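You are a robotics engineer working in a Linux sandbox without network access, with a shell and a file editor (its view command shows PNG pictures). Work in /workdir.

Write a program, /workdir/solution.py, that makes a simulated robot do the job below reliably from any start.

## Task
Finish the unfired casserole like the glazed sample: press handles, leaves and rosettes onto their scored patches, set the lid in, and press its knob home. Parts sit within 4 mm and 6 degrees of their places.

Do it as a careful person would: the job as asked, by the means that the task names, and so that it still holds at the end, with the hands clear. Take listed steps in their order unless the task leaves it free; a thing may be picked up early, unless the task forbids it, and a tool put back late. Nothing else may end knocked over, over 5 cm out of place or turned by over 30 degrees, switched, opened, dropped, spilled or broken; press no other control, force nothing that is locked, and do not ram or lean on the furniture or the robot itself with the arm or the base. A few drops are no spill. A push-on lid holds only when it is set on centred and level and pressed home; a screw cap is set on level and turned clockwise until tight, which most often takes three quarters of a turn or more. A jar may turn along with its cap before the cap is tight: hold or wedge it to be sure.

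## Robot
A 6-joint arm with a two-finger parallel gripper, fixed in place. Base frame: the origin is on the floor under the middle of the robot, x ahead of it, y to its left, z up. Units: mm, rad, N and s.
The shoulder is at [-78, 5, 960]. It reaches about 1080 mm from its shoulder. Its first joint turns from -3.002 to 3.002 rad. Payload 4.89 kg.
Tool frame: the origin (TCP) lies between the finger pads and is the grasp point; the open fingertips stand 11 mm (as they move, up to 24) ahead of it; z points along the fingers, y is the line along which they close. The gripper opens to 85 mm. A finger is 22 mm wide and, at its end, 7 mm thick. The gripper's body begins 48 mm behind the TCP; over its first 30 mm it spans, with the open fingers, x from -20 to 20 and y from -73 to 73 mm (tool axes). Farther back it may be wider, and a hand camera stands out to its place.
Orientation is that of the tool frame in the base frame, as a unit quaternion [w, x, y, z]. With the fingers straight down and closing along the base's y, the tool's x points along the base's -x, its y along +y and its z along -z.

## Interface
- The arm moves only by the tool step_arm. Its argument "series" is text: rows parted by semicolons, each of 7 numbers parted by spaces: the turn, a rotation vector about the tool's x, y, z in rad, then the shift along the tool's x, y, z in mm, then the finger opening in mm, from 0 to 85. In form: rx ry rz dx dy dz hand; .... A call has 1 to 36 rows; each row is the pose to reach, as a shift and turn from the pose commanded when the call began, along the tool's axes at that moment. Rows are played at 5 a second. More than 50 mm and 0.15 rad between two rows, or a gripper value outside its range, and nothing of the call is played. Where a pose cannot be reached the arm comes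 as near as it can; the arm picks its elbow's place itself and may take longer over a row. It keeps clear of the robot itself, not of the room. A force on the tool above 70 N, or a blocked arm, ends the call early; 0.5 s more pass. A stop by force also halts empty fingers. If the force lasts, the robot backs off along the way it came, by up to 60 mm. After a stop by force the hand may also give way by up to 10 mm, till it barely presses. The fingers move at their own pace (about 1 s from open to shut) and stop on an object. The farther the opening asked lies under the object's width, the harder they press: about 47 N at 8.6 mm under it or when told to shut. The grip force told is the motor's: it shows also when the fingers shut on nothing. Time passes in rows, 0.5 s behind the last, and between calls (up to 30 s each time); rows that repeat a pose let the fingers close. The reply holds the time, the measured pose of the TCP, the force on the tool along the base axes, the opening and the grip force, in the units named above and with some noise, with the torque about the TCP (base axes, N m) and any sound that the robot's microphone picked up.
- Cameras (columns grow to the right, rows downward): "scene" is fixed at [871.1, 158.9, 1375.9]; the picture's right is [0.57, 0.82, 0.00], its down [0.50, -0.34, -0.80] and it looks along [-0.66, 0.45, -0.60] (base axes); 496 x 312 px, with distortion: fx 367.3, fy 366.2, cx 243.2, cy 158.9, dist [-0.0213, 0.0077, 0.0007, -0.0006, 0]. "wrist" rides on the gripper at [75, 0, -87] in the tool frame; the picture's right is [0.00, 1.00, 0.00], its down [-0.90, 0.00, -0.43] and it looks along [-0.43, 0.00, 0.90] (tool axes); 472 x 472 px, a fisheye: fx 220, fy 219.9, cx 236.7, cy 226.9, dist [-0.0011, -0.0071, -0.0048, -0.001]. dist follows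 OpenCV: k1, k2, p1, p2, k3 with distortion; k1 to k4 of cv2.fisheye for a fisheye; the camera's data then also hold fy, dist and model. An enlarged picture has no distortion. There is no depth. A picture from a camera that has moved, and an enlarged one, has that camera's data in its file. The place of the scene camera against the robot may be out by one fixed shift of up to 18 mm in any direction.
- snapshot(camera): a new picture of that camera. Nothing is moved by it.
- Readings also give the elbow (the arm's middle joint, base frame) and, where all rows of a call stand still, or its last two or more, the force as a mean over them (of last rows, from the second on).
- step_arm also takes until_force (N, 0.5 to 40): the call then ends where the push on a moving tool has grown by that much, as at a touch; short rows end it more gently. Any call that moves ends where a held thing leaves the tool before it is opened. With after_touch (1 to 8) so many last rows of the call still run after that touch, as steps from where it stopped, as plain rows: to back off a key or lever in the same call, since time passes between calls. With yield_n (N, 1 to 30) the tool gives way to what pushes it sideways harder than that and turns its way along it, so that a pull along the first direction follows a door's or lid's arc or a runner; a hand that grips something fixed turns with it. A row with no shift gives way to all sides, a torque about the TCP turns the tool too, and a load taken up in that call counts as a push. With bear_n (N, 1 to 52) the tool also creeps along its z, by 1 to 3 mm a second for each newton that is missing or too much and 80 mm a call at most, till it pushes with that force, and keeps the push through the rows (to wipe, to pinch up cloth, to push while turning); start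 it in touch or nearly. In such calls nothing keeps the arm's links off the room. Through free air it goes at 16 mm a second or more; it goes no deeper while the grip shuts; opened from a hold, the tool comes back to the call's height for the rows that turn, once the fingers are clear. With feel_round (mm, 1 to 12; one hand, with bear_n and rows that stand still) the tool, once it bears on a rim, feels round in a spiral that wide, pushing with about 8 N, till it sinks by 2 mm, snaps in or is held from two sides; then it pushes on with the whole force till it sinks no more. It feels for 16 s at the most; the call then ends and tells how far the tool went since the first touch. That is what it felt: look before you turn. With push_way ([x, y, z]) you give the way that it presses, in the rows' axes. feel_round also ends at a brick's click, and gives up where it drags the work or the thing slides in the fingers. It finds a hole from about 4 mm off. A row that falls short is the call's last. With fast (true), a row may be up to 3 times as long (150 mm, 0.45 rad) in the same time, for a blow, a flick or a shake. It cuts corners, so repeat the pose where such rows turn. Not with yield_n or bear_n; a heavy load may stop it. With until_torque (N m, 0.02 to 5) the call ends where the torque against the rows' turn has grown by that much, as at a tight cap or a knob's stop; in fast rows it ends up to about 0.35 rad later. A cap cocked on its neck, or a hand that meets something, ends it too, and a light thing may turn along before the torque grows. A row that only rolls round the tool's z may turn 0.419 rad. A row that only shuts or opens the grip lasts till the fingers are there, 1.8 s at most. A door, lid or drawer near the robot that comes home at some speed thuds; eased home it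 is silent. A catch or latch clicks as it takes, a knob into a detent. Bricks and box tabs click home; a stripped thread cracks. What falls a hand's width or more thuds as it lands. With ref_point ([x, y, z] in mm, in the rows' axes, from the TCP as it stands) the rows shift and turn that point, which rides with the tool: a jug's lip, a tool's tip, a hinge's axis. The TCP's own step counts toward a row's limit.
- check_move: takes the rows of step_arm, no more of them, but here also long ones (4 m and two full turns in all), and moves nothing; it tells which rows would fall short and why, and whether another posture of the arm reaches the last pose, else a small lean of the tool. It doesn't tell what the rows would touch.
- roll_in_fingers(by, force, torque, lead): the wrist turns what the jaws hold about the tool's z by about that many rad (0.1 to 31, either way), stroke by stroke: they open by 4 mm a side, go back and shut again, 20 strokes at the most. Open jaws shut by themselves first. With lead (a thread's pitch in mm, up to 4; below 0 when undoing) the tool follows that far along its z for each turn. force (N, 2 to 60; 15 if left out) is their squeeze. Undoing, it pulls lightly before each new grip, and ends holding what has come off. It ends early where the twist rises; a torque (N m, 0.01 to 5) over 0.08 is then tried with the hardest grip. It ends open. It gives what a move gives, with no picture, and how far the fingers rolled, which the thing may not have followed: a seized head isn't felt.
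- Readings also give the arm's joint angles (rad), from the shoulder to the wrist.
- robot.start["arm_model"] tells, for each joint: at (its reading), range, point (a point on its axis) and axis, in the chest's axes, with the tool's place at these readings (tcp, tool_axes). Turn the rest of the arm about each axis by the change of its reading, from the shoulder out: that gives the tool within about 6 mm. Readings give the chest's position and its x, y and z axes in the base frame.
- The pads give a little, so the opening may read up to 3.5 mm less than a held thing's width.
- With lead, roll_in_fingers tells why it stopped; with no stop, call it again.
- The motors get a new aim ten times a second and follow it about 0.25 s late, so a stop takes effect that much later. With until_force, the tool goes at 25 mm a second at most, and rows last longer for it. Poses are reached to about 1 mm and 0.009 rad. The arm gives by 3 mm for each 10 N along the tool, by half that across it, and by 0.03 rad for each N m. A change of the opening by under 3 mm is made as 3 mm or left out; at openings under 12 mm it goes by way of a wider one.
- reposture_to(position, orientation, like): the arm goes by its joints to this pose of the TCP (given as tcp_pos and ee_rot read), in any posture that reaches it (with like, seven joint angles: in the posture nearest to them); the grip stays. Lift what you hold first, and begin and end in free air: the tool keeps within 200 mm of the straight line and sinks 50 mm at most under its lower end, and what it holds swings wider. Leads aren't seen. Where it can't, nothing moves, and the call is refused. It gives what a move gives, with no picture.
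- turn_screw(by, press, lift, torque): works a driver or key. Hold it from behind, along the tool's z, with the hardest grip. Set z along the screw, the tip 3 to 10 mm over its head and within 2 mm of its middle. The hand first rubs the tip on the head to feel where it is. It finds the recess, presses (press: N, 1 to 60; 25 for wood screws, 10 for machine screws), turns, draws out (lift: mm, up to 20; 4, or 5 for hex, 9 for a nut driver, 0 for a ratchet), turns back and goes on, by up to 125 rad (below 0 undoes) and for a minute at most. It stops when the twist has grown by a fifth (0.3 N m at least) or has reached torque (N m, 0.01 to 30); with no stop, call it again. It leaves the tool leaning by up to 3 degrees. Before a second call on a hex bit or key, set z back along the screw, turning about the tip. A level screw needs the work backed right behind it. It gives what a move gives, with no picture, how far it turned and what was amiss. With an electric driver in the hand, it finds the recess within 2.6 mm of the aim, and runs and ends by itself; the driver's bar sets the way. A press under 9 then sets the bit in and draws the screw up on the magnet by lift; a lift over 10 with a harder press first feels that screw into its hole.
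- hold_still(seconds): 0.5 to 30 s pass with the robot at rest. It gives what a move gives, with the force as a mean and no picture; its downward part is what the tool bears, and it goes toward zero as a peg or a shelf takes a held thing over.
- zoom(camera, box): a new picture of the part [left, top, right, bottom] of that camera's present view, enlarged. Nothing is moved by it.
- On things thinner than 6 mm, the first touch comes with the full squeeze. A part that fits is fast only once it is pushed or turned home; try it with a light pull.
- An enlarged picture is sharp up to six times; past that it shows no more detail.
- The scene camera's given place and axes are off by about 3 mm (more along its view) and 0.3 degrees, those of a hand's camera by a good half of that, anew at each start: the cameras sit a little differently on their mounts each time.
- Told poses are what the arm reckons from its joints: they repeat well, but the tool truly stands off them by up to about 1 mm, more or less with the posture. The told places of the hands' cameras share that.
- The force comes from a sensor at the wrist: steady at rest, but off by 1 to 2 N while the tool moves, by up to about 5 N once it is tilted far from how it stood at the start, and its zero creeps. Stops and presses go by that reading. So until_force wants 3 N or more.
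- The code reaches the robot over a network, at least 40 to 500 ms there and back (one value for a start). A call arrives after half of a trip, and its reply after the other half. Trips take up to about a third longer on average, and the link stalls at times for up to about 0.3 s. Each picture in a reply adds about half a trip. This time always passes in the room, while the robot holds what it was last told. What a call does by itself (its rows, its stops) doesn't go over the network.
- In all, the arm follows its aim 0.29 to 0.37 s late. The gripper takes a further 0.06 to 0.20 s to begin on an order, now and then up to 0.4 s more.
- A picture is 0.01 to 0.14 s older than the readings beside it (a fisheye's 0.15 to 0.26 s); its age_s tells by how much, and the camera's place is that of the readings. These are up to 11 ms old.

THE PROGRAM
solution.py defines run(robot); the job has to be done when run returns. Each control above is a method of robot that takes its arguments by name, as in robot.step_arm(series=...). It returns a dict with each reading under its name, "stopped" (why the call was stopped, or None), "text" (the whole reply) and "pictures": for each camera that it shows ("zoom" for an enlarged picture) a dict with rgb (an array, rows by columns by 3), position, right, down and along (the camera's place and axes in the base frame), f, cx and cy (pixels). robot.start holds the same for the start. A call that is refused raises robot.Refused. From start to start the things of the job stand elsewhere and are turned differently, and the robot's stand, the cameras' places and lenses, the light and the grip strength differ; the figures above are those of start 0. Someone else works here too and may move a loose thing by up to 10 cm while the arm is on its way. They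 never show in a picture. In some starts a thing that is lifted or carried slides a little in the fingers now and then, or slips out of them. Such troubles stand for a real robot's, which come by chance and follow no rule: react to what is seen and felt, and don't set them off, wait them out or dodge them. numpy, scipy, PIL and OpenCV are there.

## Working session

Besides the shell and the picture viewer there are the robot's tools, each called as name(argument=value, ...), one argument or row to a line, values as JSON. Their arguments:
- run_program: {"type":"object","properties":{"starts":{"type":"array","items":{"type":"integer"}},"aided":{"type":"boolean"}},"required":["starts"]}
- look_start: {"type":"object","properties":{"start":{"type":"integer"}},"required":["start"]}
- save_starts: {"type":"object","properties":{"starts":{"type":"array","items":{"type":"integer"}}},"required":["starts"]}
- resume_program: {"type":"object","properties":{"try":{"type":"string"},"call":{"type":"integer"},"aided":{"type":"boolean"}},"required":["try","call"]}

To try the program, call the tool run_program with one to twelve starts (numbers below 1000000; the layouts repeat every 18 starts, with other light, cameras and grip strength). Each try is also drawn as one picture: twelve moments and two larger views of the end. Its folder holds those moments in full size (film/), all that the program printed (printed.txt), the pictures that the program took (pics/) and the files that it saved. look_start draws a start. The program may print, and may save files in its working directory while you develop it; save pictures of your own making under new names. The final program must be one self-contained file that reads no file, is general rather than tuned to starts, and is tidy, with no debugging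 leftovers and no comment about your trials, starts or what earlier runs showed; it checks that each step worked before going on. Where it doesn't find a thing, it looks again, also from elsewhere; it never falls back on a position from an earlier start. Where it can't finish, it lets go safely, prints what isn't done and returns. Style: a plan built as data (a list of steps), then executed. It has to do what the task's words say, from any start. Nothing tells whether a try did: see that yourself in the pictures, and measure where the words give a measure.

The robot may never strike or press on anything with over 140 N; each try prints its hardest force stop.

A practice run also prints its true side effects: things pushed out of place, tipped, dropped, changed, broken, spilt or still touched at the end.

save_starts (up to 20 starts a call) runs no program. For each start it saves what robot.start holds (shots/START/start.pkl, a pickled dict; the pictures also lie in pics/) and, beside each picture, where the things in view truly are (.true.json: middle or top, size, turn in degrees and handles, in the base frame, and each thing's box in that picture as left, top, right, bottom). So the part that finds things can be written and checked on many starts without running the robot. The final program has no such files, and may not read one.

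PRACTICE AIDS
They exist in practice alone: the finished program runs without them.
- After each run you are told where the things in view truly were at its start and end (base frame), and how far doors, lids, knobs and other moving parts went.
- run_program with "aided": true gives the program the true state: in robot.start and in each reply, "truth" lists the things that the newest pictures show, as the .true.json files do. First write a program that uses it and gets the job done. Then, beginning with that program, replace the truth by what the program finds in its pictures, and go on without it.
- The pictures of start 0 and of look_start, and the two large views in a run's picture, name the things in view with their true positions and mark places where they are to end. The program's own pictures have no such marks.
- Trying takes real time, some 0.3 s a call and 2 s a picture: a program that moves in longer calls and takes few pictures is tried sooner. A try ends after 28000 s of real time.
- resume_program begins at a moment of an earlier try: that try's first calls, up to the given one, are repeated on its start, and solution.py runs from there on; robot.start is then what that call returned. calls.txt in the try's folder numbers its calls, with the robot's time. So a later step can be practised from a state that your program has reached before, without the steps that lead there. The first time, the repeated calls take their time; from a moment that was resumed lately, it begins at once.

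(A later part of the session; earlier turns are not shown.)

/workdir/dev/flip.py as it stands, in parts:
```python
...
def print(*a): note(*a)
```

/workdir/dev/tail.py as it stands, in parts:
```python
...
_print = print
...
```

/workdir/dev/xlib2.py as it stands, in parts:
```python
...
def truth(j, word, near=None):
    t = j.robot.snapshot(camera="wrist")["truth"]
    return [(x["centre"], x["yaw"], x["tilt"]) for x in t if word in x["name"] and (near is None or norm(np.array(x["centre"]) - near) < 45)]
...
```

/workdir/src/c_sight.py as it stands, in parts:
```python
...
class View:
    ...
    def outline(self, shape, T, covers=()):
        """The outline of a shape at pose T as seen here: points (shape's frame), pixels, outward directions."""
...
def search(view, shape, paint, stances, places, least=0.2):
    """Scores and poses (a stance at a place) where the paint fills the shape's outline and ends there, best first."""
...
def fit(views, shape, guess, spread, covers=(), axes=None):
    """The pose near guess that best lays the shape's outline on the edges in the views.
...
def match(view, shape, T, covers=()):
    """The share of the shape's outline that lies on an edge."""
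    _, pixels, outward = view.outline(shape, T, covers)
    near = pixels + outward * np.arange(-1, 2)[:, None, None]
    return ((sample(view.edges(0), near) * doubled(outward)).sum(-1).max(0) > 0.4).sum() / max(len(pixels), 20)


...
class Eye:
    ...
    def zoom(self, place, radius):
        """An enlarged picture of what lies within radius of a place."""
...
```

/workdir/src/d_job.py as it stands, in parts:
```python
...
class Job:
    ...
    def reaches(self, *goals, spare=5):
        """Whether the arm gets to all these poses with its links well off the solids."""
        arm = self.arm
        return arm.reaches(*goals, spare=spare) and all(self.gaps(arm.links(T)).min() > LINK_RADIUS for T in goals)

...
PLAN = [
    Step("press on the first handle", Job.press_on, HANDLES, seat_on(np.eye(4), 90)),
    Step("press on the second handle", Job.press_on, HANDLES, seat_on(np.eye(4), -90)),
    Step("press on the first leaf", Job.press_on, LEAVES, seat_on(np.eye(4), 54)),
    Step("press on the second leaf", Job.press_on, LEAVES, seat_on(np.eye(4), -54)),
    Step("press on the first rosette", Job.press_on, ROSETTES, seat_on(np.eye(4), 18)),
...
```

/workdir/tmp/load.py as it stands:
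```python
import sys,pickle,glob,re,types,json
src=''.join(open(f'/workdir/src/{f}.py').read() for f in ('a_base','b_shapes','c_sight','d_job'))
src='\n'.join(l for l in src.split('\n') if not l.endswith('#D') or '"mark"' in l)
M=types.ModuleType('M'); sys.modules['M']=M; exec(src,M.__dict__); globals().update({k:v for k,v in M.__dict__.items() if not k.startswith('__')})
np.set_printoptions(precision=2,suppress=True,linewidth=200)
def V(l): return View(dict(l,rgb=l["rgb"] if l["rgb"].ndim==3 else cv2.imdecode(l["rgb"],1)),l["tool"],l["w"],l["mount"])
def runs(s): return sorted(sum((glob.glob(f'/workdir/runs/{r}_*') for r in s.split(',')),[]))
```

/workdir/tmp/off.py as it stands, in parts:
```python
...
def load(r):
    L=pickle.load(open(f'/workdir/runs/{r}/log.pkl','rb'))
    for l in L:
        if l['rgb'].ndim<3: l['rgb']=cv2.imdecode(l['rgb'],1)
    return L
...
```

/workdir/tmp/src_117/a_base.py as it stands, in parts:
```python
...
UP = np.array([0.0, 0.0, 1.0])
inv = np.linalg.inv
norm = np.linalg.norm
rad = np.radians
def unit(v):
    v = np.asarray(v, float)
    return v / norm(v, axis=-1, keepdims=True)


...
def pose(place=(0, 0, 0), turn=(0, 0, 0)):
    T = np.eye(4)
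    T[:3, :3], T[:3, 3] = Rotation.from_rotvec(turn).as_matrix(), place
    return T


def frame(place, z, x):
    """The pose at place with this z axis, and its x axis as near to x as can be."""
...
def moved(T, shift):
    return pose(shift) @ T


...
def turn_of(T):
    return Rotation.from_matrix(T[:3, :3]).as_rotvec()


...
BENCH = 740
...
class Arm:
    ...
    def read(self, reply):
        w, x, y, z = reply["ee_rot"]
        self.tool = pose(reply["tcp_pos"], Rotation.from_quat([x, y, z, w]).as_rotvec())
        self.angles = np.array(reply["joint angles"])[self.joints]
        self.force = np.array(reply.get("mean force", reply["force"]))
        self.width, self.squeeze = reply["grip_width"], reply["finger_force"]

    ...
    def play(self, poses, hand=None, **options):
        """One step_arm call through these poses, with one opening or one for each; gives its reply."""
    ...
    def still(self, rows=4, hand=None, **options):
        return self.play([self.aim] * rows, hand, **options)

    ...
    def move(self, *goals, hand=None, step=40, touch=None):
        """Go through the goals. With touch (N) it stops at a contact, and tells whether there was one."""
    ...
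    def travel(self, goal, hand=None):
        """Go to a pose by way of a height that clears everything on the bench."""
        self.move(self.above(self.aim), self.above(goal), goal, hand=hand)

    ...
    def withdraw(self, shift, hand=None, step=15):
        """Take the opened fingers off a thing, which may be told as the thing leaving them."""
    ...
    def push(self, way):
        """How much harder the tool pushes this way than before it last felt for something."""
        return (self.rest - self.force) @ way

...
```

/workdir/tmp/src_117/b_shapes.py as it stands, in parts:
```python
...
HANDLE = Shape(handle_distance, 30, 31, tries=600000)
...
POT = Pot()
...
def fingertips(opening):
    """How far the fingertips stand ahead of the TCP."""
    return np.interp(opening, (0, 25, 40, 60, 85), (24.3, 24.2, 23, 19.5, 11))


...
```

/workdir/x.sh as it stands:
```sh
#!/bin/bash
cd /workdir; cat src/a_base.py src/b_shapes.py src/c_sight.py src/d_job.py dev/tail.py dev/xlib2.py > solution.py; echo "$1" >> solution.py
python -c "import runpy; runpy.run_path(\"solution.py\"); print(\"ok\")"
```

```bash
cd /workdir; for r in 090_start64 091_start64 092_start64; do echo "== $r"; cat runs/$r/printed.txt | cut -c1-230 | head -10; done; for r in 020_start16 026_start16 028_start16 035_start13 036_start13 039_start1; do echo "== $r"; grep -v "^ *TRUE" runs/$r/printed.txt | cut -c1-200 | head -12; done
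```

```text
== 090_start64
rosette True F 0.2 gone 0.4 [[-82.0, -43.0, 31.0], [-82.0, -43.0, 31.0]]
rosette True F 0.2 gone 0.7 [[-40.0, -81.0, 33.0], [-40.0, -81.0, 33.0]]
leaf True F 1.4 gone 6.6 [[-89.0, 13.0, 33.0], [-89.0, 13.0, 33.0]]
leaf True F 0.5 gone 5.3 [[15.0, -89.0, 33.0], [15.0, -89.0, 33.0]]
== 091_start64
rosette True F 3.0 gone 3.8 [[-82.0, -43.0, 31.0], [-82.0, -43.0, 31.0]]
rosette True F 2.7 gone 4.6 [[-40.0, -81.0, 33.0], [-40.0, -81.0, 33.0]]
leaf True F 3.5 gone 8.1 [[-89.0, 13.0, 33.0], [-89.0, 13.0, 33.0]]
leaf True F 3.6 gone 1.7 [[15.0, -89.0, 33.0], [15.0, -89.0, 33.0]]
== 092_start64
1.7:-0.1 1.7:-0.1 3.1:1.2 3.3:2.7 3.7:4.4 [([302.0, 632.0, 834.0], 27.0, 46)]
rosette True F 4.4 gone 3.7 [[-82.0, -43.0, 31.0], [-82.0, -43.0, 31.0]]
1.1:-0.2 1.6:3.1 1.6:4.3 [([344.0, 594.0, 836.0], 63.0, 46)]
rosette True F 4.3 gone 1.6 [[-40.0, -81.0, 33.0], [-40.0, -81.0, 33.0]]
1.1:0.4 1.9:0.4 1.9:0.3 3.6:0.6 4.8:0.9 5.8:1.0 6.8:0.8 7.6:0.8 8.0:4.2 [([295.0, 689.0, 836.0], -98.0, 46)]
leaf True F 4.2 gone 8.0 [[-89.0, 13.0, 33.0], [-89.0, 14.0, 33.0]]
0.5:-0.0 2.2:0.4 3.5:0.4 3.5:0.4 5.0:0.7 6.5:0.1 6.5:2.6 6.9:4.1 [([399.0, 586.0, 836.0], -171.0, 46)]
leaf True F 4.1 gone 6.9 [[15.0, -89.0, 33.0], [15.0, -89.0, 33.0]]
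== 020_start16
PULL [-1.5  0.1 -4.7] [(0.5, [0.4, -0.2, -0.2]), (-0.9, [-0.1, -0.2, 0.5]), (-0.9, [-0.1, -0.2, 0.3]), (-2.2, [0.1, -0.1, 0.1]), (-2.2, [0.0, -0.2, 0.1])]
PULL [-2.4 -0.4 -2.5] [(0.3, [0.3, 0.3, -0.4]), (-0.1, [0.2, 0.1, -0.1]), (-1.7, [0.3, -0.1, -0.1]), (-1.7, [0.3, 0.0, -0.1]), (-3.5, [0.2, -0.0, -0.2])]
PULL [ 0.6 -0.2 -5.6] [(0.7, [1.2, 1.9, -2.3]), (0.1, [-0.1, 0.3, -0.2]), (-1.2, [0.1, 0.1, -0.3]), (-1.4, [0.2, -0.1, -0.3]), (-2.7, [-0.0, -0.1, -0.2])]
{'D': 0.01, 'ratio': 0} touch 0.8 pos [-0.2 -0.8  0.8] F [ 0.1  0.1 -0.4] [-1, -2, -15, 46, 45] -> [-1, 2, -15, 45, 45] [245. 675.] 
{'D': 0.5, 'ratio': 0} touch 0.1 pos [-0.1  0.2  0.1] F [ 0.1 -0.1 -1. ] [-1, 0, -15, 44, 45] -> [-1, 4, -15, 46, 45] [245. 675.] 
{'D': 1, 'ratio': 0} touch -0.0 pos [-0.3  0.3  0.5] F [-0.4  1.7 -2. ] [0, -1, -15, 43, 45] -> [0, 0, -14, 46, 45] [245. 674.] 
{'D': 1, 'ratio': 0} touch 0.6 pos [ 0.  -0.5  0.8] F [ 0.7  0.7 -3.4] [-1, -1, -14, 46, 45] -> [-1, -1, -14, 46, 45] [245. 674.] 
{'D': 1.5, 'ratio': 0} touch 0.4 pos [ 0.3 -0.   0.7] F [-1.8  0.5 -4.3] [0, -1, -15, 46, 45] -> [0, 3, -15, 46, 45] [245. 674.] 
{'D': 1.5, 'ratio': 0} touch -0.1 pos [0.6 0.2 1.2] F [-0.9  1.9 -2.3] [0, -1, -15, 44, 45] -> [0, 3, -15, 45, 45] [245. 674.] 
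{'D': 2, 'ratio': 0} touch -0.4 pos [-0.3  0.4  0.5] F [-0.3  1.2 -2.4] [-1, 0, -15, 44, 45] -> [-1, 4, -15, 46, 45] [245. 674.] 
{'D': 2, 'ratio': 0} touch 0.5 pos [-0.   0.7  1.6] F [-0.2  1.6 -2.8] [0, 1, -15, 43, 44] -> [0, 3, -15, 46, 44] [244. 674.] 
{'D': 2, 'ratio': 0} touch 0.5 pos [-0.1  0.2  1.6] F [-0.2  1.4 -2.6] [0, -1, -15, 44, 44] -> [-1, 0, -15, 46, 44] [244. 674.] 
== 026_start16
48.1
PULL 48.5 [-0.4 -0.5 -1.3] [(-0.2, [-0.1, -0.1, -0.0]), (-1.4, [-0.5, -0.0, 0.6]), (-2.7, [-0.6, -0.4, 0.4]), (-2.7, [-0.6, -0.5, 0.4])]
PULL 48.7 [ 1.2 -0.2 -3.5] [(0.4, [0.4, -0.5, -0.9]), (-1.1, [0.3, -0.3, -0.6]), (-2.0, [0.2, -0.3, -0.4]), (-2.8, [0.2, -0.3, -0.3])]
PULL 48.5 [-1.8 -0.3 -5.3] [(1.0, [-0.2, -0.0, -0.9]), (0.3, [-0.2, 0.3, -0.2]), (-0.2, [-0.2, 0.3, -0.1]), (-2.1, [-0.2, 0.1, 0.1])]
PULL 48.2 [-1.5 -1.4 -8. ] [(2.0, [0.3, 0.2, -1.2]), (0.7, [0.2, -0.1, 0.2]), (-0.2, [0.3, 0.3, 0.6]), (-1.4, [-0.0, 0.2, 0.4])]

 {'grip': 9.6, 'D': 1}
STUCK 0.3 0.1 -3.1 | -113 137 -23 | -1 -1 -14 46 > -1 -1 -15 46
STUCK 0.2 0.2 -3.3 | 21 39 -11 | -1 -1 -15 46 > -1 -1 -15 46

 {'grip': 9.6, 'D': 2}
slid  -2.1 0.7 -5.0 | -78 -26 -16 | -1 0 -15 46 > -1 5 -15 45
== 028_start16
4.8
PULL 5.2 [ 0.3 -0.2 -0.4] [(-0.3, [0.3, -0.2, -0.4]), (-1.4, [0.2, -0.0, -0.1]), (-2.4, [0.3, 0.1, 0.4]), (-2.9, [0.5, -0.1, 0.4])]
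PULL 5.9 [-1.   0.6 -3.7] [(1.0, [0.0, 0.4, -0.4]), (-0.4, [-0.3, 0.1, -0.2]), (-0.9, [-0.4, -0.2, -0.2]), (-2.6, [-0.5, 0.1, 0.1])]
PULL 5.9 [-1.5 -1.3 -4.7] [(2.5, [0.4, 0.0, -0.6]), (0.8, [-0.0, -0.0, -0.1]), (-0.5, [-0.1, -0.1, 0.0]), (-0.5, [-0.1, -0.1, 0.1])]
PULL 5.1 [-1.  -1.  -5.5] [(4.4, [-0.2, -0.0, -0.6]), (3.1, [-0.0, 0.1, -0.3]), (1.6, [0.0, -0.2, -0.2]), (1.7, [0.0, -0.2, -0.1])]

 {'grip': 10, 'D': 1}
4.6 slid  0.1 0.2 0.1 | 35 -23 -33 | -1 -4 -15 46 > -1 0 -15 45
STOP stopped in row 5: the held thing left the tool; the commanded pose is 
5.6 slid  0.3 0.4 -0.3 | 78 -22 8 | -1 1 -16 30 > 0 4 -16 36

 {'grip': 10, 'D': 2}
== 035_start13
tilt 5
grip 12.9 [163.5 913.5 790.4] [ 0.  -0.1  0.2] 16.1 48.6 
lift 14.7 [163.7 913.3 810.4] [ 0.2 -0.2 -2.8] 16.1 48.4 
    knobless lid [164.0, 915.0, 777.0] y65.0 t0 [760.0, 795.0]
touch 25.2 [243.7 672.8 906.1] [0.5 0.2 0.7] 16.1 48.7 
rest 26.8 [243.7 672.9 906.4] [0.4 0.1 0.7] 16.1 49.1 
    knobless lid [244.0, 675.0, 874.0] y65.0 t0 [856.0, 891.0] | unfired casserole [244.0, 675.0, 803.0] y-45.0 t0 [740.0, 866.0]
open 29.1 [243.7 672.9 906.4] [0.4 0.1 2.5] 36.0 0.2 
    knobless lid [244.0, 675.0, 874.0] y65.0 t0 [856.0, 891.0] | unfired casserole [244.0, 675.0, 803.0] y-45.0 t0 [740.0, 866.0] | clay knob [57.0, 639.0, 754.0] y-125.0 t0 [740.0, 768.0]
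grip 39.4 [ 56.9 638.9 773.4] [0.9 0.4 3. ] 37.2 29.8 
push 3 51.6 [244.3 674.8 913.9] [-0.4  0.1  1. ] 37.2 29.1 
push 5 54.5 [244.1 674.8 913.9] [-0.  -0.1  2. ] 37.2 29.1 
== 036_start13
push 2 50.5 [244.2 674.6 913.8] [-0.2 -0.7  5.3] 37.2 29.6 
push 4 52.1 [244.3 674.3 911.3] [0.4 0.2 5.5] 37.2 29.0 
    [244.0, 675.0] t0 [853.0, 888.0] | [244.0, 675.0] t0 [739.0, 865.0] | [244.0, 675.0] t0 [878.0, 906.0]
push 6 54.0 [244.2 674.7 910.7] [0.6 0.1 7.3] 37.2 28.9 
push 8 55.5 [244.3 674.8 909.8] [ 0.3 -0.3 10.7] 37.2 29.9 
    [244.0, 675.0] t0 [852.0, 887.0] | [244.0, 675.0] t0 [738.0, 864.0] | [244.0, 675.0] t0 [876.0, 905.0]
push 10 57.5 [244.4 675.  909.3] [ 0.1 -0.6 13.4] 37.2 29.3 
push 12 59.0 [244.5 675.1 909.1] [-0.  -0.8 15.8] 37.2 29.4 
    [245.0, 675.0] t0 [851.0, 886.0] | [244.0, 675.0] t0 [738.0, 864.0] | [244.0, 676.0] t0 [876.0, 904.0]
short [244. 675. 900.] [1. 1. 9.]
push 14 60.9 [244.7 675.3 908.7] [-0.3 -1.7 19.5] 37.2 29.1 
short [244. 675. 898.] [ 1.  0. 10.]
== 039_start1
loop handle lean 0.0 j6 0.03 0.08 11.2 19.6
   True [ 0.2  0.1 -0.1] F [ 1.  -0.1  5.1] slid 4.0
   True [ 0.1  1.  -0.5] F [1.1 1.7 4.6] slid 0.0
loop handle lean 15.0 j6 -0.08 0.52 11.2 19.7
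   True [0.4 0.2 0.8] F [-1.5 -1.1  5.9] slid 0.0
clay leaf lean 0.0 j6 1.61 0.78 16.8 20.4
   True [-0.3  0.5  0.1] F [1.2 0.7 6.7] slid 0.0
clay leaf lean 0.0 j6 1.48 -0.11 16.8 19.7
   True [-0.5  0.3  0.6] F [ 0.3 -0.   6.4] slid 2.8
   True [-0.  -0.3  1. ] F [-0.5 -1.2  4.2] slid 0.0
clay rosette lean 0.0 j6 0.04 1.56 24.1 20.8
   True [ 0.2 -0.1 -0.1] F [0.5 2.2 6.8] slid 0.0
```

```bash
cd /workdir; cat >> dev/xlib2.py <<'EOF'
def pokeh(j, top=3.5, which=(0, 1)):
    a = j.arm; (c, yaw, _), = truth(j, "casserole"); j.pot = pose((c[0], c[1], BENCH), UP * rad(yaw - 90))
    for step in [PLAN[i] for i in which]:
        S = j.pot @ step.seat; n = S[:3, 2]; dh = unit(n * n[2] - UP); word = step.kind.name
        opts = [frame(S[:3, 3] + dh * (step.kind.width / 2 + 7 + 5) + n * (18 + fingertips(0)), -n, s * S[:3, 0]) for s in (1, -1)]
        opts = [T @ pose(fingertips(0) * UP) @ pose(turn=(0, l, 0)) @ pose(-fingertips(0) * UP) for l in (0, .2, -.2, .35, -.35) for T in opts]
        T = next(T for T in opts if a.reaches(T, moved(T, 45 * n)))
        a.travel(moved(T, 45 * n), hand=0); before = truth(j, word, S[:3, 3]) + truth(j, "casserole"); a.move(T, step=5); a.still(4); rest = a.force
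        seq = []
        for k in range(1, 12):
            a.play([moved(T, -k * dh)] * 3); a.still(4); F = (a.force - rest) @ dh; gone = (T - a.tool)[:3, 3] @ dh; hit = F > top
            seq.append("%.1f:%.1f" % (gone, F))
            if hit: break
        j.eye.zoom(S[:3, 3], 40); _print(*seq, truth(j, word, S[:3, 3]))
        a.move(T, step=2); a.move(moved(T, 45 * n), step=5); after = truth(j, word, S[:3, 3]) + truth(j, "casserole")
        _print(word, hit, "F %.1f gone %.1f" % (F, gone), before, after)
EOF
./x.sh 'def body(j): pokeh(j)'
cat > tmp/tips.py <<'EOF'
import glob,re,numpy as np
rows=[]
for p in sorted(glob.glob('/workdir/runs/*/notes.txt')):
    if int(p.split('/')[3][:3])<62: continue
    t=open(p).read().split('\n'); cur=None
    for l in t:
        if l.startswith('handle at'): cur={}
        elif re.match(r'(leaf|rosette|lid|knob) at',l): cur=None
        elif cur is not None:
            w=l.split()
            if w and w[0]=='force': cur['f']=float(w[1])
            if w and w[0]=='eased': cur['e']=[float(x) for x in w[1].split(',')]+[float(w[3])]
            if w and w[0]=='check' and 'e' in cur:
                rows.append([cur['f'],*cur['e'],*map(float,w[1].split(','))]); cur=None
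X=np.array(rows); np.set_printoptions(precision=1,suppress=True); print(len(X)); print(np.percentile(X,[2,10,25,50,75,90,98],axis=0))
EOF
python tmp/tips.py
```

```text
ok
194
[[ 2.6 -0.9 -0.9 -0.7 -1.1  0.9 -1.5 -1.3 -2.8 -1.9]
 [ 2.8 -0.4 -0.6 -0.4 -0.6  1.2 -1.  -1.  -2.6 -1.4]
 [ 3.1  0.  -0.3 -0.2 -0.4  1.6 -0.6 -0.7 -2.4 -1. ]
 [ 3.7  0.7  0.   0.  -0.1  1.9  0.1 -0.4 -2.2  0.1]
 [ 4.3  1.4  0.3  0.1  0.2  2.2  0.7 -0.1 -1.7  0.6]
 [ 5.1  1.7  0.7  0.3  0.5  2.5  1.1  0.4 -1.3  0.8]
 [ 6.   2.   0.9  0.6  1.2  2.8  1.7  2.4 -0.2  1.2]]
```

resume_program(
  try="118_start128",
  call=152,
  aided=true,
)

```text
start 128: the program ran to its end; ended at 444 s after 72 calls; force stops 0; side effects: none; picture: runs/119_start128/film.png
truly, at the start (base frame, mm): loop handle middle [603.0, 555.0, 780.0], turned 45.0 degrees; loop handle middle [659.0, 499.0, 780.0], turned 45.0 degrees; clay leaf middle [546.0, 499.0, 769.0], turned -45.0 degrees; clay leaf middle [603.0, 442.0, 769.0], turned -45.0 degrees; clay rosette middle [490.0, 442.0, 769.0], turned -45.0 degrees; clay rosette middle [546.0, 386.0, 769.0], turned -45.0 degrees; knobless lid middle [229.0, 756.0, 757.0], turned -74.0 degrees; clay knob middle [130.0, 658.0, 754.0], turned 113.0 degrees; white witness cone middle [33.0, 768.0, 774.0], turned -45.0 degrees; pink witness cone middle [58.0, 794.0, 774.0], turned -45.0 degrees; dark cone rack middle [57.0, 792.0, 748.0], turned 45.0 degrees
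truly, at the end (base frame, mm): loop handle middle [315.0, 672.0, 757.0], turned 41.0 degrees; loop handle middle [474.0, 519.0, 755.0], turned 18.0 degrees; clay leaf middle [399.0, 516.0, 836.0], turned -170.0 degrees; clay leaf middle [295.0, 617.0, 836.0], turned 81.0 degrees; clay rosette middle [490.0, 442.0, 769.0], turned -45.0 degrees; clay rosette middle [546.0, 386.0, 769.0], turned -45.0 degrees; knobless lid middle [229.0, 756.0, 757.0], turned -74.0 degrees; clay knob middle [130.0, 658.0, 754.0], turned 113.0 degrees; unfired casserole middle [384.0, 605.0, 803.0], turned -45.0 degrees; yellow witness cone middle [84.0, 819.0, 774.0], turned -45.0 degrees; pink witness cone middle [58.0, 794.0, 774.0], turned -45.0 degrees; dark cone rack middle [57.0, 792.0, 748.0], turned 45.0 degrees; white witness cone middle [33.0, 768.0, 774.0], turned -45.0 degrees; little red pot middle [158.0, 960.0, 769.0], turned -45.0 degrees; glazed sample middle [527.0, 916.0, 929.0], turned -45.0 degrees; little red lid middle [32.0, 894.0, 753.0], turned -45.0 degrees
truly, parts that move: brown carton left top flap turns from 90 (shut) to 0 (open) degrees: 0 at the start, 0 to 0 on the way, 0 at the end; brown carton left wall turns from 90 (shut) to 0 (open) degrees: 2 at the start, 2 to 2 on the way, 2 at the end
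0.5:0.0 1.8:0.2 2.9:1.2 2.7:1.1 4.4:0.0 5.7:0.6 6.8:0.3 7.2:0.3 8.5:0.2 10.0:0.1 10.7:0.8 []
handle False F 0.8 gone 10.7 [([454.0, 537.0, 844.0], 45.0, 46), ([384.0, 605.0, 803.0], -45.0, 0)] [([383.0, 605.0, 803.0], -45.0, 0)]
0.9:-0.5 2.5:0.3 2.5:0.4 4.1:-0.0 4.8:0.4 5.8:-0.1 6.5:-0.6 8.1:-0.3 9.4:-0.6 9.9:-0.1 10.5:-0.2 []
handle False F -0.2 gone 10.5 [([314.0, 674.0, 844.0], 45.0, 46), ([383.0, 605.0, 803.0], -45.0, 0)] [([384.0, 605.0, 803.0], -45.0, 0)]
```

```bash
cd /workdir; cat >> dev/xlib2.py <<'EOF'
def presstest(j, i, F, rows=15, steep=0.0, grip=8.4):
    a = j.arm; a.hand = grip; (c, yaw, _), = truth(j, "casserole"); j.pot = pose((c[0], c[1], BENCH), UP * rad(yaw - 90))
    S = j.pot @ PLAN[i].seat; n = S[:3, 2]; way = unit(-n - steep * UP)
    a.play([moved(a.aim, 2 * n)] * 3); a.still(3); a.rest = a.force
    _print("before", truth(j, "handle", S[:3, 3]), c)
    for k in range(30):
        r = a.play([moved(a.aim, way * 0.7)] * 3)
        if "heard" in r["text"]: _print(r["text"][-100:])
        if a.push(-n) > F: break
    a.still(rows)
    _print("pressed", k, "%.1f" % a.push(-n), np.round(a.force - a.rest, 1), truth(j, "handle", S[:3, 3]), truth(j, "casserole"))
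    r = a.still(5, 15.4)
    if "heard" in r["text"]: _print(r["text"][-100:])
    _print("eased", truth(j, "handle", S[:3, 3]))
    a.withdraw(n, hand=25); a.withdraw(20 * n, step=3); a.withdraw(25 * n)
    _print("clear", truth(j, "handle", S[:3, 3]), truth(j, "casserole"))
    if truth(j, "handle", S[:3, 3]): pokef(j, i)
def pokef(j, i, top=3.5):
    a = j.arm; (c, yaw, _), = truth(j, "casserole"); j.pot = pose((c[0], c[1], BENCH), UP * rad(yaw - 90))
    step = PLAN[i]; S = j.pot @ step.seat; n = S[:3, 2]; dh = unit(n * n[2] - UP); word = step.kind.name
    opts = [frame(S[:3, 3] + dh * (step.kind.width / 2 + 7 + 5) + n * (18 + fingertips(0)), -n, s * S[:3, 0]) for s in (1, -1)]
    opts = [T @ pose(fingertips(0) * UP) @ pose(turn=(0, l, 0)) @ pose(-fingertips(0) * UP) for l in (0, .2, -.2, .35, -.35) for T in opts]
    T = min((T for T in opts if a.reaches(T, moved(T, 45 * n))), key=lambda T: norm(turn_of(inv(a.aim) @ T)))
    a.move(moved(T, 45 * n), hand=0); a.move(T, step=5); a.still(4); rest = a.force
    seq = []
    for k in range(1, 24):
        a.play([moved(T, -k / 2 * dh)] * 5); F = (a.force - rest) @ dh; gone = (T - a.tool)[:3, 3] @ dh
        t = truth(j, word, S[:3, 3])
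        seq.append("%.1f:%.1f:%s" % (gone, F, t[0][2] if t else "-"))
        if F > top or not t or t[0][2] < 36: break
    _print(*seq)
    a.move(T, step=2); a.move(moved(T, 45 * n), step=5); _print("after", truth(j, word, S[:3, 3]))
EOF
./x.sh 'def body(j): presstest(j, 1, 12, grip=0)'
```

```text
ok
```

resume_program(
  try="118_start128",
  call=78,
  aided=true,
)

```text
start 128: the program ran to its end; ended at 234 s after 50 calls; force stops 0; side effects: none; picture: runs/120_start128/film.png
truly, at the start (base frame, mm): loop handle middle [603.0, 555.0, 780.0], turned 45.0 degrees; loop handle middle [659.0, 499.0, 780.0], turned 45.0 degrees; clay leaf middle [546.0, 499.0, 769.0], turned -45.0 degrees; clay leaf middle [603.0, 442.0, 769.0], turned -45.0 degrees; clay rosette middle [490.0, 442.0, 769.0], turned -45.0 degrees; clay rosette middle [546.0, 386.0, 769.0], turned -45.0 degrees; knobless lid middle [229.0, 756.0, 757.0], turned -74.0 degrees; clay knob middle [130.0, 658.0, 754.0], turned 113.0 degrees; white witness cone middle [33.0, 768.0, 774.0], turned -45.0 degrees; pink witness cone middle [58.0, 794.0, 774.0], turned -45.0 degrees; dark cone rack middle [57.0, 792.0, 748.0], turned 45.0 degrees
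truly, at the end (base frame, mm): loop handle middle [316.0, 672.0, 839.0], turned 45.0 degrees; loop handle middle [459.0, 533.0, 844.0], turned 46.0 degrees; clay leaf middle [546.0, 499.0, 769.0], turned -45.0 degrees; clay leaf middle [603.0, 442.0, 769.0], turned -45.0 degrees; clay rosette middle [490.0, 442.0, 769.0], turned -45.0 degrees; clay rosette middle [546.0, 386.0, 769.0], turned -45.0 degrees; knobless lid middle [229.0, 756.0, 757.0], turned -74.0 degrees; clay knob middle [130.0, 658.0, 754.0], turned 113.0 degrees; unfired casserole middle [389.0, 601.0, 803.0], turned -44.0 degrees; yellow witness cone middle [84.0, 819.0, 774.0], turned -45.0 degrees; pink witness cone middle [58.0, 794.0, 774.0], turned -45.0 degrees; dark cone rack middle [57.0, 792.0, 748.0], turned 45.0 degrees; white witness cone middle [33.0, 768.0, 774.0], turned -45.0 degrees; little red pot middle [158.0, 960.0, 769.0], turned -45.0 degrees; glazed sample middle [527.0, 916.0, 929.0], turned -45.0 degrees; little red lid middle [32.0, 894.0, 753.0], turned -45.0 degrees
truly, parts that move: brown carton left top flap turns from 90 (shut) to 0 (open) degrees: 0 at the start, 0 to 0 on the way, 0 at the end
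before [([316.0, 673.0, 845.0], 45.0, 46)] [385.0, 605.0, 803.0]
pressed 9 13.1 [-6.8  6.3  9.2] [([317.0, 673.0, 845.0], 45.0, 46)] [([386.0, 604.0, 803.0], -45.0, 0)]
eased [([316.0, 675.0, 843.0], 45.0, 41)]
clear [([315.0, 675.0, 842.0], 45.0, 46)] [([386.0, 604.0, 803.0], -45.0, 0)]
-0.2:1.3:46 0.5:1.3:46 0.8:0.6:46 2.3:-1.0:39 1.8:-0.6:39 3.2:-0.8:38 2.8:-0.8:37 3.7:-0.7:34
after [([316.0, 672.0, 839.0], 45.0, 46)]
```

```bash
cd /workdir; for r in $(ls runs | grep -E "^0(09|1[2-4]|1[89]|2[1-5]|27|29|3[0-4]|3[78])_"); do echo "== $r $(wc -l < runs/$r/printed.txt)"; grep -v "^ *TRUE\|^$" runs/$r/printed.txt | cut -c1-130 | awk 'NR%4==1' | head -5; done; grep -h "heard\|click" runs/0[0-3]*/printed.txt | cut -c1-60 | head -5
```

```text
== 009_start8 85
===== loop handle 315
go [489. 575. 803.] err [0.1 0.5 0.7] rot [0. 0. 0.] F [-0.1, 0.2, -0.6] w 31.7 0.1 stop None []
go [398.9 591.1 864.1] err [-0.2  0.4 -0. ] rot [0. 0. 0.] F [-0.6, -0.4, 0.5] w 0.0 31.2 stop None []
open t 28.1 pos [-0.1 -0.7  5.2] F [-0.3 -0.1 -0.1] hv [0.1 0. ] 22.1 0.0 
go [432. 519. 930.] err [-0.6  0.3  0.4] rot [0.   0.   0.16] F [0.3, 0.3, -1.2] w 36.7 0.1 stop None []
== 012_start8 6
go [391.9 605.1 852.8] err [ 5.  -5.1  7.1] rot [0. 0. 0.] F [-0.6, -0.7, 0.3] w 11.3 37.2 stop stopped in row 16: the force on th
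go [416.9 580.1 888.2] err [-1.3  2.1 -3.3] rot [0. 0. 0.] F [-0.4, -0.3, 0.1] w 25.7 0.1 stop None []
== 013_start13 125
===== loop handle 0 315
go [444. 605. 803.] err [-0.2 -0.8  0.3] rot [0. 0. 0.] F [-0.3, 0.0, 0.6] w 32.4 0.0 stop None []
go [339.9 579.1 881.1] err [-0.8 -0.5 -0.4] rot [-0.04  0.1   0.04] F [-1.6, 0.0, 1.0] w 11.2 49.1 stop None []
push t 25.1 pos [-0.3 -0.2  1.3] F [  2.3   2.6 -12.9] hv [ 7.3 11. ] 11.2 
===== clay leaf 0 279
== 013_start16 123
===== loop handle 0 315
go [410. 578. 803.] err [-0.7  0.3 -0.2] rot [0. 0. 0.] F [0.0, 0.1, 0.7] w 32.0 0.1 stop None []
go [339.9 579.1 881.1] err [-0.7 -0.7 -0.1] rot [ 0.18 -0.07  0.02] F [-0.3, 3.8, -0.8] w 11.2 51.3 stop None []
push t 25.7 pos [-0.5 -0.6  1.9] F [  2.5   2.8 -12.5] hv [ 6.8 10.8] 11.2 
===== clay leaf 0 279
== 014_start16 32
===== loop handle 0 315
    [244. 675.] hand r130.1 az315.0 z863 y-136 t45
open t 73.1 pos [-0.7  0.4  0.6] F [-0.3  0.1  0. ] hv [-0.1  0.1] 25.6 
push t 107.6 pos [ 0.2 -1.3  6.2] F [-1.4  0.1 -4.6] hv [3.2 3.4] 0.0 
===== clay rosette 0 243
== 018_start16 17
at t 134.2 pos [22.7  0.4 -0.1] F [0. 0. 0.] 0.0 
    [244. 678.] rose r89.5 az242.0 z836 y63 t46
    [244. 678.] rose r89.5 az242.0 z836 y62 t46
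    [242. 679.] rose r89.9 az241.4 z836 y62 t46
    [244.  678.5] 
== 019_start16 6
{'D': 2} touch -0.3 pos [0.5 1.  0.4] F [-1.5  0.1 -4.7] [1, 0, -15, 46, 45] -> [1, 0, -15, 46, 45] [244. 675.] 
{'D': 7} touch 2.4 pos [0.3 1.6 8.9] F [-0.1  0.2 -4.9] [1, 3, -13, 45, 45] -> [0, 10, -8, 57, 43] [243. 676.] 
== 021_start16 21
 {'mode': 'advance'}
STUCK -1.2 1.7 -3.5 | 7 -29 1 | -1 0 -15 45 > -1 0 -15 46
STUCK -3.0 -1.2 -6.2 | 0 80 -80 | 0 -1 -15 46 > 0 -1 -15 46
 {'mode': 'down'}
slid  0.5 -0.2 -5.6 | -148 102 12 | 0 -1 -15 46 > -1 10 -15 31
== 022_start16 15
free [0.014 0.009 0.01  0.048 0.13  0.071]
load [0.049 0.053 0.055 0.364 0.585 1.022]
[-1.4  0.6 -3.9]  [-0.1  0.1 -0.1] [-0.1 -0.  -0.1] [ 0.5 -0.5  0.7]
[-0.  -0.4 -1.3] stopped in row 13: [ 0.2  0.1 -0.8] [ 0.1  0.1 -1.2] [-2.3 -0.5  6.1]
== 023_start16 6
rz20 F [ 0.5  0.9 -2.6] sd [0.42 0.43 0.86] tq sd [0.023 0.04  0.012] Fn [-2.7 -1.6] z [0.4 1.4]
ds2 F [ 0.2 -0.2 -1.1] sd [0.1  0.1  0.11] tq sd [0.014 0.015 0.007] Fn [-1.1 -1.2] z [6.3 6.3]
== 024_start16 6
slab F [-0.2 -0.2  6.1] sd [0.53 0.54 0.86] tq sd [0.048 0.055 0.009] Fn [6.8 5.5] dz 0.0 51.1 11.2
touch t 74.4 pos [ 0.2 -0.2  3.6] F [-0.1  0.2  0.6] 10.8 
== 025_start16 13
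loop handle 38 11.5 F 0.6 sd [0.09 0.1  0.07] Fn [0.6 0.6] dz 0.0 0.0 11.5
loop handle 31 0 F 4.0 sd [0.45 0.47 0.57] Fn [3.8 5.1] dz 0.0 50.4 10.8
clay leaf 26 12 F 4.8 sd [0.11 0.06 0.09] Fn [4.8 4.8] dz 0.0 0.0 12.1
clay rosette 26 0 F 5.3 sd [0.23 0.21 0.3 ] Fn [5.3 5.6] dz 0.0 50.9 23.9
== 027_start16 6
loop handle 10: 5.3 5.5 w11.2 | 9.6: 48.3 47.9 w11.2 | 10: 5.8 6.1 w11.2 | 9.9: 6.5 6.8 w11.2 | 9: 22.9 23.4 w11.2 | 8: 23.9 23.9 
STOP stopped in row 2: the held thing left the tool; the commanded pose is 
== 027_start8 10
loop handle 10: 5.0 4.2 w11.3 | 9.6: 18.0 17.1 w11.3 | 10: 2.1 2.7 w11.3 | 9.9: 6.4 4.3 w11.3 | 9: 17.2 17.7 w11.3 | 8: 18.2 18.4 
STOP stopped in row 2: the held thing left the tool; the commanded pose is 
STOP stopped in row 2: the held thing left the tool; the commanded pose is 
== 029_start16 8
 {'side': 1, 'D': 4, 'noise': 1}
50.6 STUCK 0.9 0.4 -9.7 | -1 -2 -4 46 > -1 -2 -4 46
== 030_start16 6
22.5 2 0.0 [ 0.1 -0.1 -0.1] [0.1  0.09 0.06] [(2.3, [0.2, -0.1, -0.1]), (1.0, [0.2, 0.2, 0.3]), (0.1, [-0.0, 0.2, 0.2])]
21 4 0.5 [-0.   0.4 -4.1] [0.14 0.19 0.89] [(7.2, [-0.1, -0.3, -0.4]), (5.8, [0.1, -0.2, -0.1]), (5.8, [0.1, -0.2, -0.2])]
== 031_start16 6
    [243. 678.] rose r92.1 az242.9 z838 y63 t45
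    [243. 677.] rose r89.9 az242.9 z837 y63 t46
== 032_start16 36
26.9
26.3 slid  1.0 -0.2 -3.2 | -1 -1 -14 46 > -1 4 -15 45
23.9 slid  0.6 2.1 -1.8 | -1 0 -15 39 > -1 4 -15 43
25.6 STUCK 1.0 0.1 -3.1 | -1 -1 -15 46 > -1 -1 -15 46
26.0 STUCK -1.5 0.8 -4.4 | -2 -1 -14 46 > -2 -1 -14 46
== 033_start16 9
0.1 14.0
STOP stopped in row 4: the held thing left the tool; the commanded pose is 
== 034_start13 40
grip 18.5 16.8
18.1 STUCK 0.3 1.0 -4.5 | 0 0 -4 46 > 0 0 -4 46
17.7 STUCK -0.8 -0.5 -5.8 | 1 0 -4 46 > 1 0 -4 46
 {'grip': 14, 'D': 4, 'op': 5.5}
17.2 STUCK -1.1 -0.1 -9.4 | 0 0 -4 46 > 0 0 -4 46
== 037_start0 16
Traceback (most recent call last):
  File "solution.py", line 88, in zoom
== 037_start1 16
Traceback (most recent call last):
  File "solution.py", line 88, in zoom
== 037_start2 16
Traceback (most recent call last):
  File "solution.py", line 88, in zoom
== 037_start3 16
Traceback (most recent call last):
  File "solution.py", line 88, in zoom
== 037_start4 16
Traceback (most recent call last):
  File "solution.py", line 88, in zoom
== 037_start5 16
Traceback (most recent call last):
  File "solution.py", line 88, in zoom
== 037_start6 0
== 037_start7 16
Traceback (most recent call last):
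  File "solution.py", line 88, in zoom
== 037_start8 16
Traceback (most recent call last):
  File "solution.py", line 88, in zoom
== 038_start0 29
short [ 411.  745. 1153.] [-33.  -7.   1.]
short [ 441.  560. 1000.] [-29.  -6.   0.]
short [ 468.  394. 1000.] [-27.  -6.  -0.]
  File "<frozen runpy>", line 88, in _run_code
    a.go([*a.p[:2],1000]); x=-u; d=UP-(0.3*u if name=='knobless lid' else 0*u); R=frame(-d,x); p=P+unit(d)*230-R@CAM_P; a.go([*p[:
open t 160.9 pos [0.4 0.5 0.5] F [-0.2 -0.2 -0.5] hv [0.2 0.
push 16 62.5 [244.6 675.2 908. ] [ 1.4 -1.9 22.3] 37.2 28.2 
    -3.7 [-2.1 -5.7 26.2] ['heard: snap']
```

```bash
cd /workdir; cat >> dev/xlib2.py <<'EOF'
def toppress(j, i, F, rows=15):
    a = j.arm; (c, yaw, _), = truth(j, "casserole"); j.pot = pose((c[0], c[1], BENCH), UP * rad(yaw - 90))
    S = j.pot @ PLAN[i].seat; n = S[:3, 2]
    (h, _, _), = truth(j, "handle", S[:3, 3])
    opts = [frame(np.array(h) + n * (15.5 + fingertips(0)), -n, s * S[:3, 0]) for s in (1, -1)]
    T = next(T for T in opts if a.reaches(T, moved(T, 45 * n)))
    a.travel(moved(T, 45 * n), hand=0); a.move(moved(T, 4 * n), step=5); a.still(3); a.rest = a.force
    _print("before", truth(j, "handle", S[:3, 3]), c)
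    for k in range(30):
        r = a.play([moved(a.aim, -n)] * 4)
        if "heard" in r["text"]: _print(r["text"][-100:])
        if a.push(-n) > F: break
        if a.push(-n) > 3 and norm(np.array(truth(j, "casserole")[0][0]) - c) > 4: break
    a.still(rows)
    _print("pressed", k, "%.1f" % a.push(-n), np.round(a.force - a.rest, 1), truth(j, "handle", S[:3, 3]), truth(j, "casserole"))
    a.move(moved(a.aim, 12 * n), step=1); a.move(moved(T, 45 * n))
    _print("clear", truth(j, "handle", S[:3, 3]), truth(j, "casserole"))
    if truth(j, "handle", S[:3, 3]): pokef(j, i)
EOF
./x.sh 'def body(j): toppress(j, 1, 20); toppress(j, 0, 40)'
```

```text
ok
```

resume_program(
  try="118_start128",
  call=89,
  aided=true,
)

```text
start 128: the program ran to its end; ended at 391 s after 149 calls; force stops 0; side effects: none; picture: runs/121_start128/film.png
truly, at the start (base frame, mm): loop handle middle [603.0, 555.0, 780.0], turned 45.0 degrees; loop handle middle [659.0, 499.0, 780.0], turned 45.0 degrees; clay leaf middle [546.0, 499.0, 769.0], turned -45.0 degrees; clay leaf middle [603.0, 442.0, 769.0], turned -45.0 degrees; clay rosette middle [490.0, 442.0, 769.0], turned -45.0 degrees; clay rosette middle [546.0, 386.0, 769.0], turned -45.0 degrees; knobless lid middle [229.0, 756.0, 757.0], turned -74.0 degrees; clay knob middle [130.0, 658.0, 754.0], turned 113.0 degrees; white witness cone middle [33.0, 768.0, 774.0], turned -45.0 degrees; pink witness cone middle [58.0, 794.0, 774.0], turned -45.0 degrees; dark cone rack middle [57.0, 792.0, 748.0], turned 45.0 degrees
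truly, at the end (base frame, mm): loop handle middle [313.0, 677.0, 842.0], turned 46.0 degrees; loop handle middle [464.0, 513.0, 747.0], turned 40.0 degrees; clay leaf middle [546.0, 499.0, 769.0], turned -45.0 degrees; clay leaf middle [603.0, 442.0, 769.0], turned -45.0 degrees; clay rosette middle [490.0, 442.0, 769.0], turned -45.0 degrees; clay rosette middle [546.0, 386.0, 769.0], turned -45.0 degrees; knobless lid middle [229.0, 756.0, 757.0], turned -74.0 degrees; clay knob middle [130.0, 658.0, 754.0], turned 113.0 degrees; slate slab middle [575.0, 470.0, 752.0], turned -45.0 degrees; unfired casserole middle [384.0, 607.0, 803.0], turned -44.0 degrees; red tape gun middle [704.0, 271.0, 769.0], turned 55.0 degrees; glazed sample middle [527.0, 916.0, 929.0], turned -45.0 degrees; sample plinth middle [527.0, 916.0, 795.0], turned -45.0 degrees
before [([316.0, 674.0, 844.0], 45.0, 46)] [385.0, 605.0, 803.0]
pressed 17 19.5 [-8.1  8.  16.2] [([320.0, 671.0, 844.0], 45.0, 46)] [([389.0, 602.0, 803.0], -45.0, 0)]
clear [([320.0, 671.0, 844.0], 45.0, 46)] [([389.0, 602.0, 803.0], -45.0, 0)]
0.2:-0.0:46 0.6:-0.1:46 0.6:-0.1:46 1.4:0.3:46 1.9:1.5:46 2.0:2.0:46 3.5:0.9:41 3.2:0.4:38 4.1:0.7:37 4.1:0.9:37 5.3:0.2:35
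after [([319.0, 671.0, 842.0], 45.0, 46)]
before [([459.0, 533.0, 844.0], 45.0, 46)] [389.0, 601.0, 803.0]
pressed 17 21.8 [ 9.  -9.2 18.1] [([456.0, 537.0, 844.0], 46.0, 46)] [([386.0, 605.0, 803.0], -44.0, 0)]
clear [([456.0, 537.0, 844.0], 46.0, 46)] [([386.0, 605.0, 803.0], -44.0, 0)]
1.1:0.4:46 1.1:0.4:46 1.6:1.1:46 1.6:1.2:46 2.0:3.0:46 2.7:3.2:46 2.9:2.1:46 4.2:1.5:43 4.2:1.4:36 5.1:0.9:35
after []
```

```bash
cd /workdir; sed -i 's/    a.move(moved(T, 45 \* n), hand=0); a.move(T, step=5); a.still(4); rest = a.force/    (a.move if norm((a.aim - T)[:3, 3]) < 90 else a.travel)(moved(T, 45 * n), hand=0); a.move(T, step=5); a.still(4); rest = a.force/' dev/xlib2.py; ./x.sh 'def body(j): pokef(j, 1); pokef(j, 0)'
```

```text
ok
```

resume_program(
  try="118_start128",
  call=89,
  aided=true,
)

```text
start 128: the program ran to its end; ended at 307 s after 81 calls; force stops 0; side effects: none; picture: runs/122_start128/film.png
truly, at the start (base frame, mm): loop handle middle [603.0, 555.0, 780.0], turned 45.0 degrees; loop handle middle [659.0, 499.0, 780.0], turned 45.0 degrees; clay leaf middle [546.0, 499.0, 769.0], turned -45.0 degrees; clay leaf middle [603.0, 442.0, 769.0], turned -45.0 degrees; clay rosette middle [490.0, 442.0, 769.0], turned -45.0 degrees; clay rosette middle [546.0, 386.0, 769.0], turned -45.0 degrees; knobless lid middle [229.0, 756.0, 757.0], turned -74.0 degrees; clay knob middle [130.0, 658.0, 754.0], turned 113.0 degrees; white witness cone middle [33.0, 768.0, 774.0], turned -45.0 degrees; pink witness cone middle [58.0, 794.0, 774.0], turned -45.0 degrees; dark cone rack middle [57.0, 792.0, 748.0], turned 45.0 degrees
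truly, at the end (base frame, mm): loop handle middle [318.0, 680.0, 838.0], turned 49.0 degrees; loop handle middle [558.0, 623.0, 747.0], turned 55.0 degrees; clay leaf middle [546.0, 499.0, 769.0], turned -45.0 degrees; clay leaf middle [603.0, 442.0, 769.0], turned -45.0 degrees; clay rosette middle [490.0, 442.0, 769.0], turned -45.0 degrees; clay rosette middle [546.0, 386.0, 769.0], turned -45.0 degrees; knobless lid middle [229.0, 756.0, 757.0], turned -74.0 degrees; clay knob middle [130.0, 658.0, 754.0], turned 113.0 degrees; slate slab middle [575.0, 470.0, 752.0], turned -45.0 degrees; unfired casserole middle [388.0, 604.0, 803.0], turned -45.0 degrees; red tape gun middle [704.0, 271.0, 769.0], turned 55.0 degrees; glazed sample middle [527.0, 916.0, 929.0], turned -45.0 degrees; sample plinth middle [527.0, 916.0, 795.0], turned -45.0 degrees
-0.4:0.0:46 1.2:0.3:46 1.3:0.3:46 1.2:0.3:46 2.0:0.4:46 2.4:2.9:46 2.6:2.2:46 4.0:0.8:45 3.9:-0.0:46 5.1:0.8:46 4.8:0.9:46 5.8:0.7:46 5.7:0.2:46 6.4:1.5:46 7.4:2.9:46 7.5:1.6:46 7.5:1.3:46 8.9:0.5:46 9.4:-0.2:46 9.8:0.7:46 9.7:0.8:46 11.2:0.3:42 11.6:0.3:36
after [([319.0, 679.0, 838.0], 49.0, 46)]
-0.2:0.0:46 0.9:0.2:46 1.6:0.5:46 2.2:0.6:46 2.1:0.7:46 2.6:2.8:46 2.7:2.1:46 4.0:0.4:40 4.2:0.2:-
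after []
```

```bash
cd /workdir; for r in 062_start18 079_start42 094_start102 117_start93; do echo "== $r"; grep -m1 -B3 -A2 "heard" runs/$r/notes.txt | cut -c1-100; done; sed -n 158,175p runs/118_start128/calls.txt | tr '\n' ';'; ./x.sh 'def body(j): pokef(j, 1)'
```

```text
== 062_start18
== 079_start42
   in hand 1.3,-0.4,0.5,0.0,0.0 #239 c494
   lid 0.0,-0.2 #241 c496
   touch 0.7,-0.3,2.8 #241 c500
      heard: snap #241 c506
   snap 25.8 #241 c506
   check -0.6,-0.1,0.0,-0.0 0.80,1.00 #243 c512
== 094_start102
   check 1.0,-0.1,0.0,0.5 0.98,1.00 #65 c167
   found rosette 437.0,296.7,765.0 -1.2 #67 c170
rosette at 437.7,296.1,765.0 lean 0.00 24.1 18.7 #69 c175
      heard: thud #70 c182
   touch -0.8,1.1,0.1,0.1 proud 0.21 #72 c184
   force 3.9 #72 c184
== 117_start93
   in hand 0.2,-0.1,0.1,0.0,0.9 #186 c420
   lid -0.1,0.2 #188 c422
   touch 0.2,0.3,1.7 #188 c426
      heard: snap #188 c433
   snap 32.3 #188 c433
   check -0.7,0.1,0.0,-0.0 0.87,1.00 #190 c439
158 334.9 s step_arm;159 335.2 s zoom;160 338.0 s step_arm;161 346.1 s step_arm;162 347.7 s step_arm;163 347.9 s zoom;164 349.4 s step_arm;165 350.8 s step_arm;166 354.7 s step_arm;167 356.2 s step_arm;168 356.4 s zoom;169 356.9 s zoom;170 358.5 s step_arm;171 361.0 s step_arm;172 362.4 s step_arm;173 362.6 s zoom;174 363.1 s zoom;175 364.5 s step_arm;ok
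```

resume_program(
  try="118_start128",
  call=152,
  aided=true,
)

```text
start 128: the program ran to its end; ended at 357 s after 28 calls; force stops 0; side effects: none; picture: runs/123_start128/film.png
truly, at the start (base frame, mm): loop handle middle [603.0, 555.0, 780.0], turned 45.0 degrees; loop handle middle [659.0, 499.0, 780.0], turned 45.0 degrees; clay leaf middle [546.0, 499.0, 769.0], turned -45.0 degrees; clay leaf middle [603.0, 442.0, 769.0], turned -45.0 degrees; clay rosette middle [490.0, 442.0, 769.0], turned -45.0 degrees; clay rosette middle [546.0, 386.0, 769.0], turned -45.0 degrees; knobless lid middle [229.0, 756.0, 757.0], turned -74.0 degrees; clay knob middle [130.0, 658.0, 754.0], turned 113.0 degrees; white witness cone middle [33.0, 768.0, 774.0], turned -45.0 degrees; pink witness cone middle [58.0, 794.0, 774.0], turned -45.0 degrees; dark cone rack middle [57.0, 792.0, 748.0], turned 45.0 degrees
truly, at the end (base frame, mm): loop handle middle [307.0, 676.0, 756.0], turned 3.0 degrees; loop handle middle [454.0, 535.0, 844.0], turned 45.0 degrees; clay leaf middle [400.0, 515.0, 836.0], turned -171.0 degrees; clay leaf middle [296.0, 617.0, 836.0], turned 81.0 degrees; clay rosette middle [490.0, 442.0, 769.0], turned -45.0 degrees; clay rosette middle [546.0, 386.0, 769.0], turned -45.0 degrees; knobless lid middle [228.0, 756.0, 757.0], turned -74.0 degrees; clay knob middle [130.0, 658.0, 754.0], turned 113.0 degrees; unfired casserole middle [385.0, 604.0, 803.0], turned -45.0 degrees; yellow witness cone middle [84.0, 819.0, 774.0], turned -45.0 degrees; pink witness cone middle [58.0, 794.0, 774.0], turned -45.0 degrees; dark cone rack middle [57.0, 792.0, 748.0], turned 45.0 degrees; white witness cone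 middle [33.0, 768.0, 774.0], turned -45.0 degrees; little red pot middle [158.0, 960.0, 769.0], turned -45.0 degrees; little red lid middle [32.0, 894.0, 753.0], turned -45.0 degrees; glazed sample middle [527.0, 916.0, 929.0], turned -45.0 degrees
-0.0:-0.0:46 -0.0:-0.0:46 1.2:0.1:46 1.6:-0.4:46 1.6:-0.4:46 2.4:0.2:46 2.9:2.5:46 3.0:1.5:46 4.1:0.5:-
after []
```

```bash
cd /workdir/tmp; cat > when.py <<'EOF'
from load import *
for r,k in (('062_start18',1),('079_start42',1),('094_start102',1),('117_start93',0)):
    L=pickle.load(open(f'/workdir/runs/{r}/log.pkl','rb'))
    N=open(f'/workdir/runs/{r}/notes.txt').read()
    end=int(re.search(r'not on its seat #(\d+)',N).group(1))
    marks={int(m.group(2)):m.group(1) for m in re.finditer(r'^(\w+) at .*#(\d+)',N,re.M)}
    out=[]
    for i,l in enumerate(L[:end]):
        if i in marks: out.append('|'+marks[i])
        f=[f for f in l['fits'] if f[0]=='POT']
        if i<20 or not f or len(l['fits'])>1: continue
        v=V(l); pot=f[-1][1]; T=pot@PLAN[k].seat; c=[(POT,pot)]
        n=len(v.outline(HANDLE,T,c)[0])
        if n<10: out.append(f'{i}:-'); continue
        out.append(f"{i}{l['tag'][8:11] if l['tag'].startswith('look') else 'o'}:{match(v,HANDLE,fit([v],HANDLE,T,(2,2,0,0,0,0),c),c):.1f}")
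    print(r,*out)
EOF
python when.py
```

```text
062_start18 |handle |handle 23o:0.5 24pat:1.0 26pat:0.9 28pot:0.9 |leaf |leaf |leaf 45o:0.4 46:- 48:- 50pot:0.2 |leaf 56o:0.2 57pat:0.5 59pat:0.3 61pot:0.3 |rosette 67:- 68:- 70:- 72pot:0.1 |rosette 78:- 79:- 81:- 83pot:0.1 85pot:0.3 87pot:0.4 89pot:0.1
079_start42 |handle |handle 21o:0.4 22pat:1.0 24pat:0.9 26pot:0.8 |leaf 32o:0.8 33pat:0.3 35pat:0.5 37pot:0.5 |leaf 43o:0.5 44:- 46pat:0.6 48pot:0.9 |rosette 54:- 55:- 57:- 59pot:0.2 |rosette 65:- 66:- 68:- 70:- 72:- 74:- 76:- 78pot:0.2 80pot:0.0 82pot:0.3 84pot:0.2
094_start102 |handle |handle 25o:0.5 26pat:0.8 28pat:0.9 30pat:0.8 32pat:0.9 34pot:0.9 |leaf 40o:0.8 41pat:0.3 43pat:0.3 45pat:0.3 47pat:0.4 49pot:0.8 |leaf 55o:0.4 56pat:0.3 58pat:0.6 60pat:0.2 62pat:0.6 64pot:0.8 |rosette 70:- 71:- 73:- 75:- 77:- 79pot:0.3 |rosette 85:- 86:- 88:- 90:- 92:- 94pot:0.2 96pot:0.2 98pot:0.4 100pot:0.1
117_start93 |handle |handle 25:- 26:- 28:- 30pot:1.0 35pot:0.8 37pot:0.7 |leaf 43o:0.5 44:- 46pat:0.7 48pot:0.9 |leaf 54o:0.9 55pat:0.6 57pat:0.5 59pot:0.9 |rosette 65o:0.9 66pat:0.8 68pat:0.9 70pot:0.9 |rosette 76o:0.9 77pat:0.2 79pat:0.3 81pot:0.2 83pot:0.4 85pot:0.4
```

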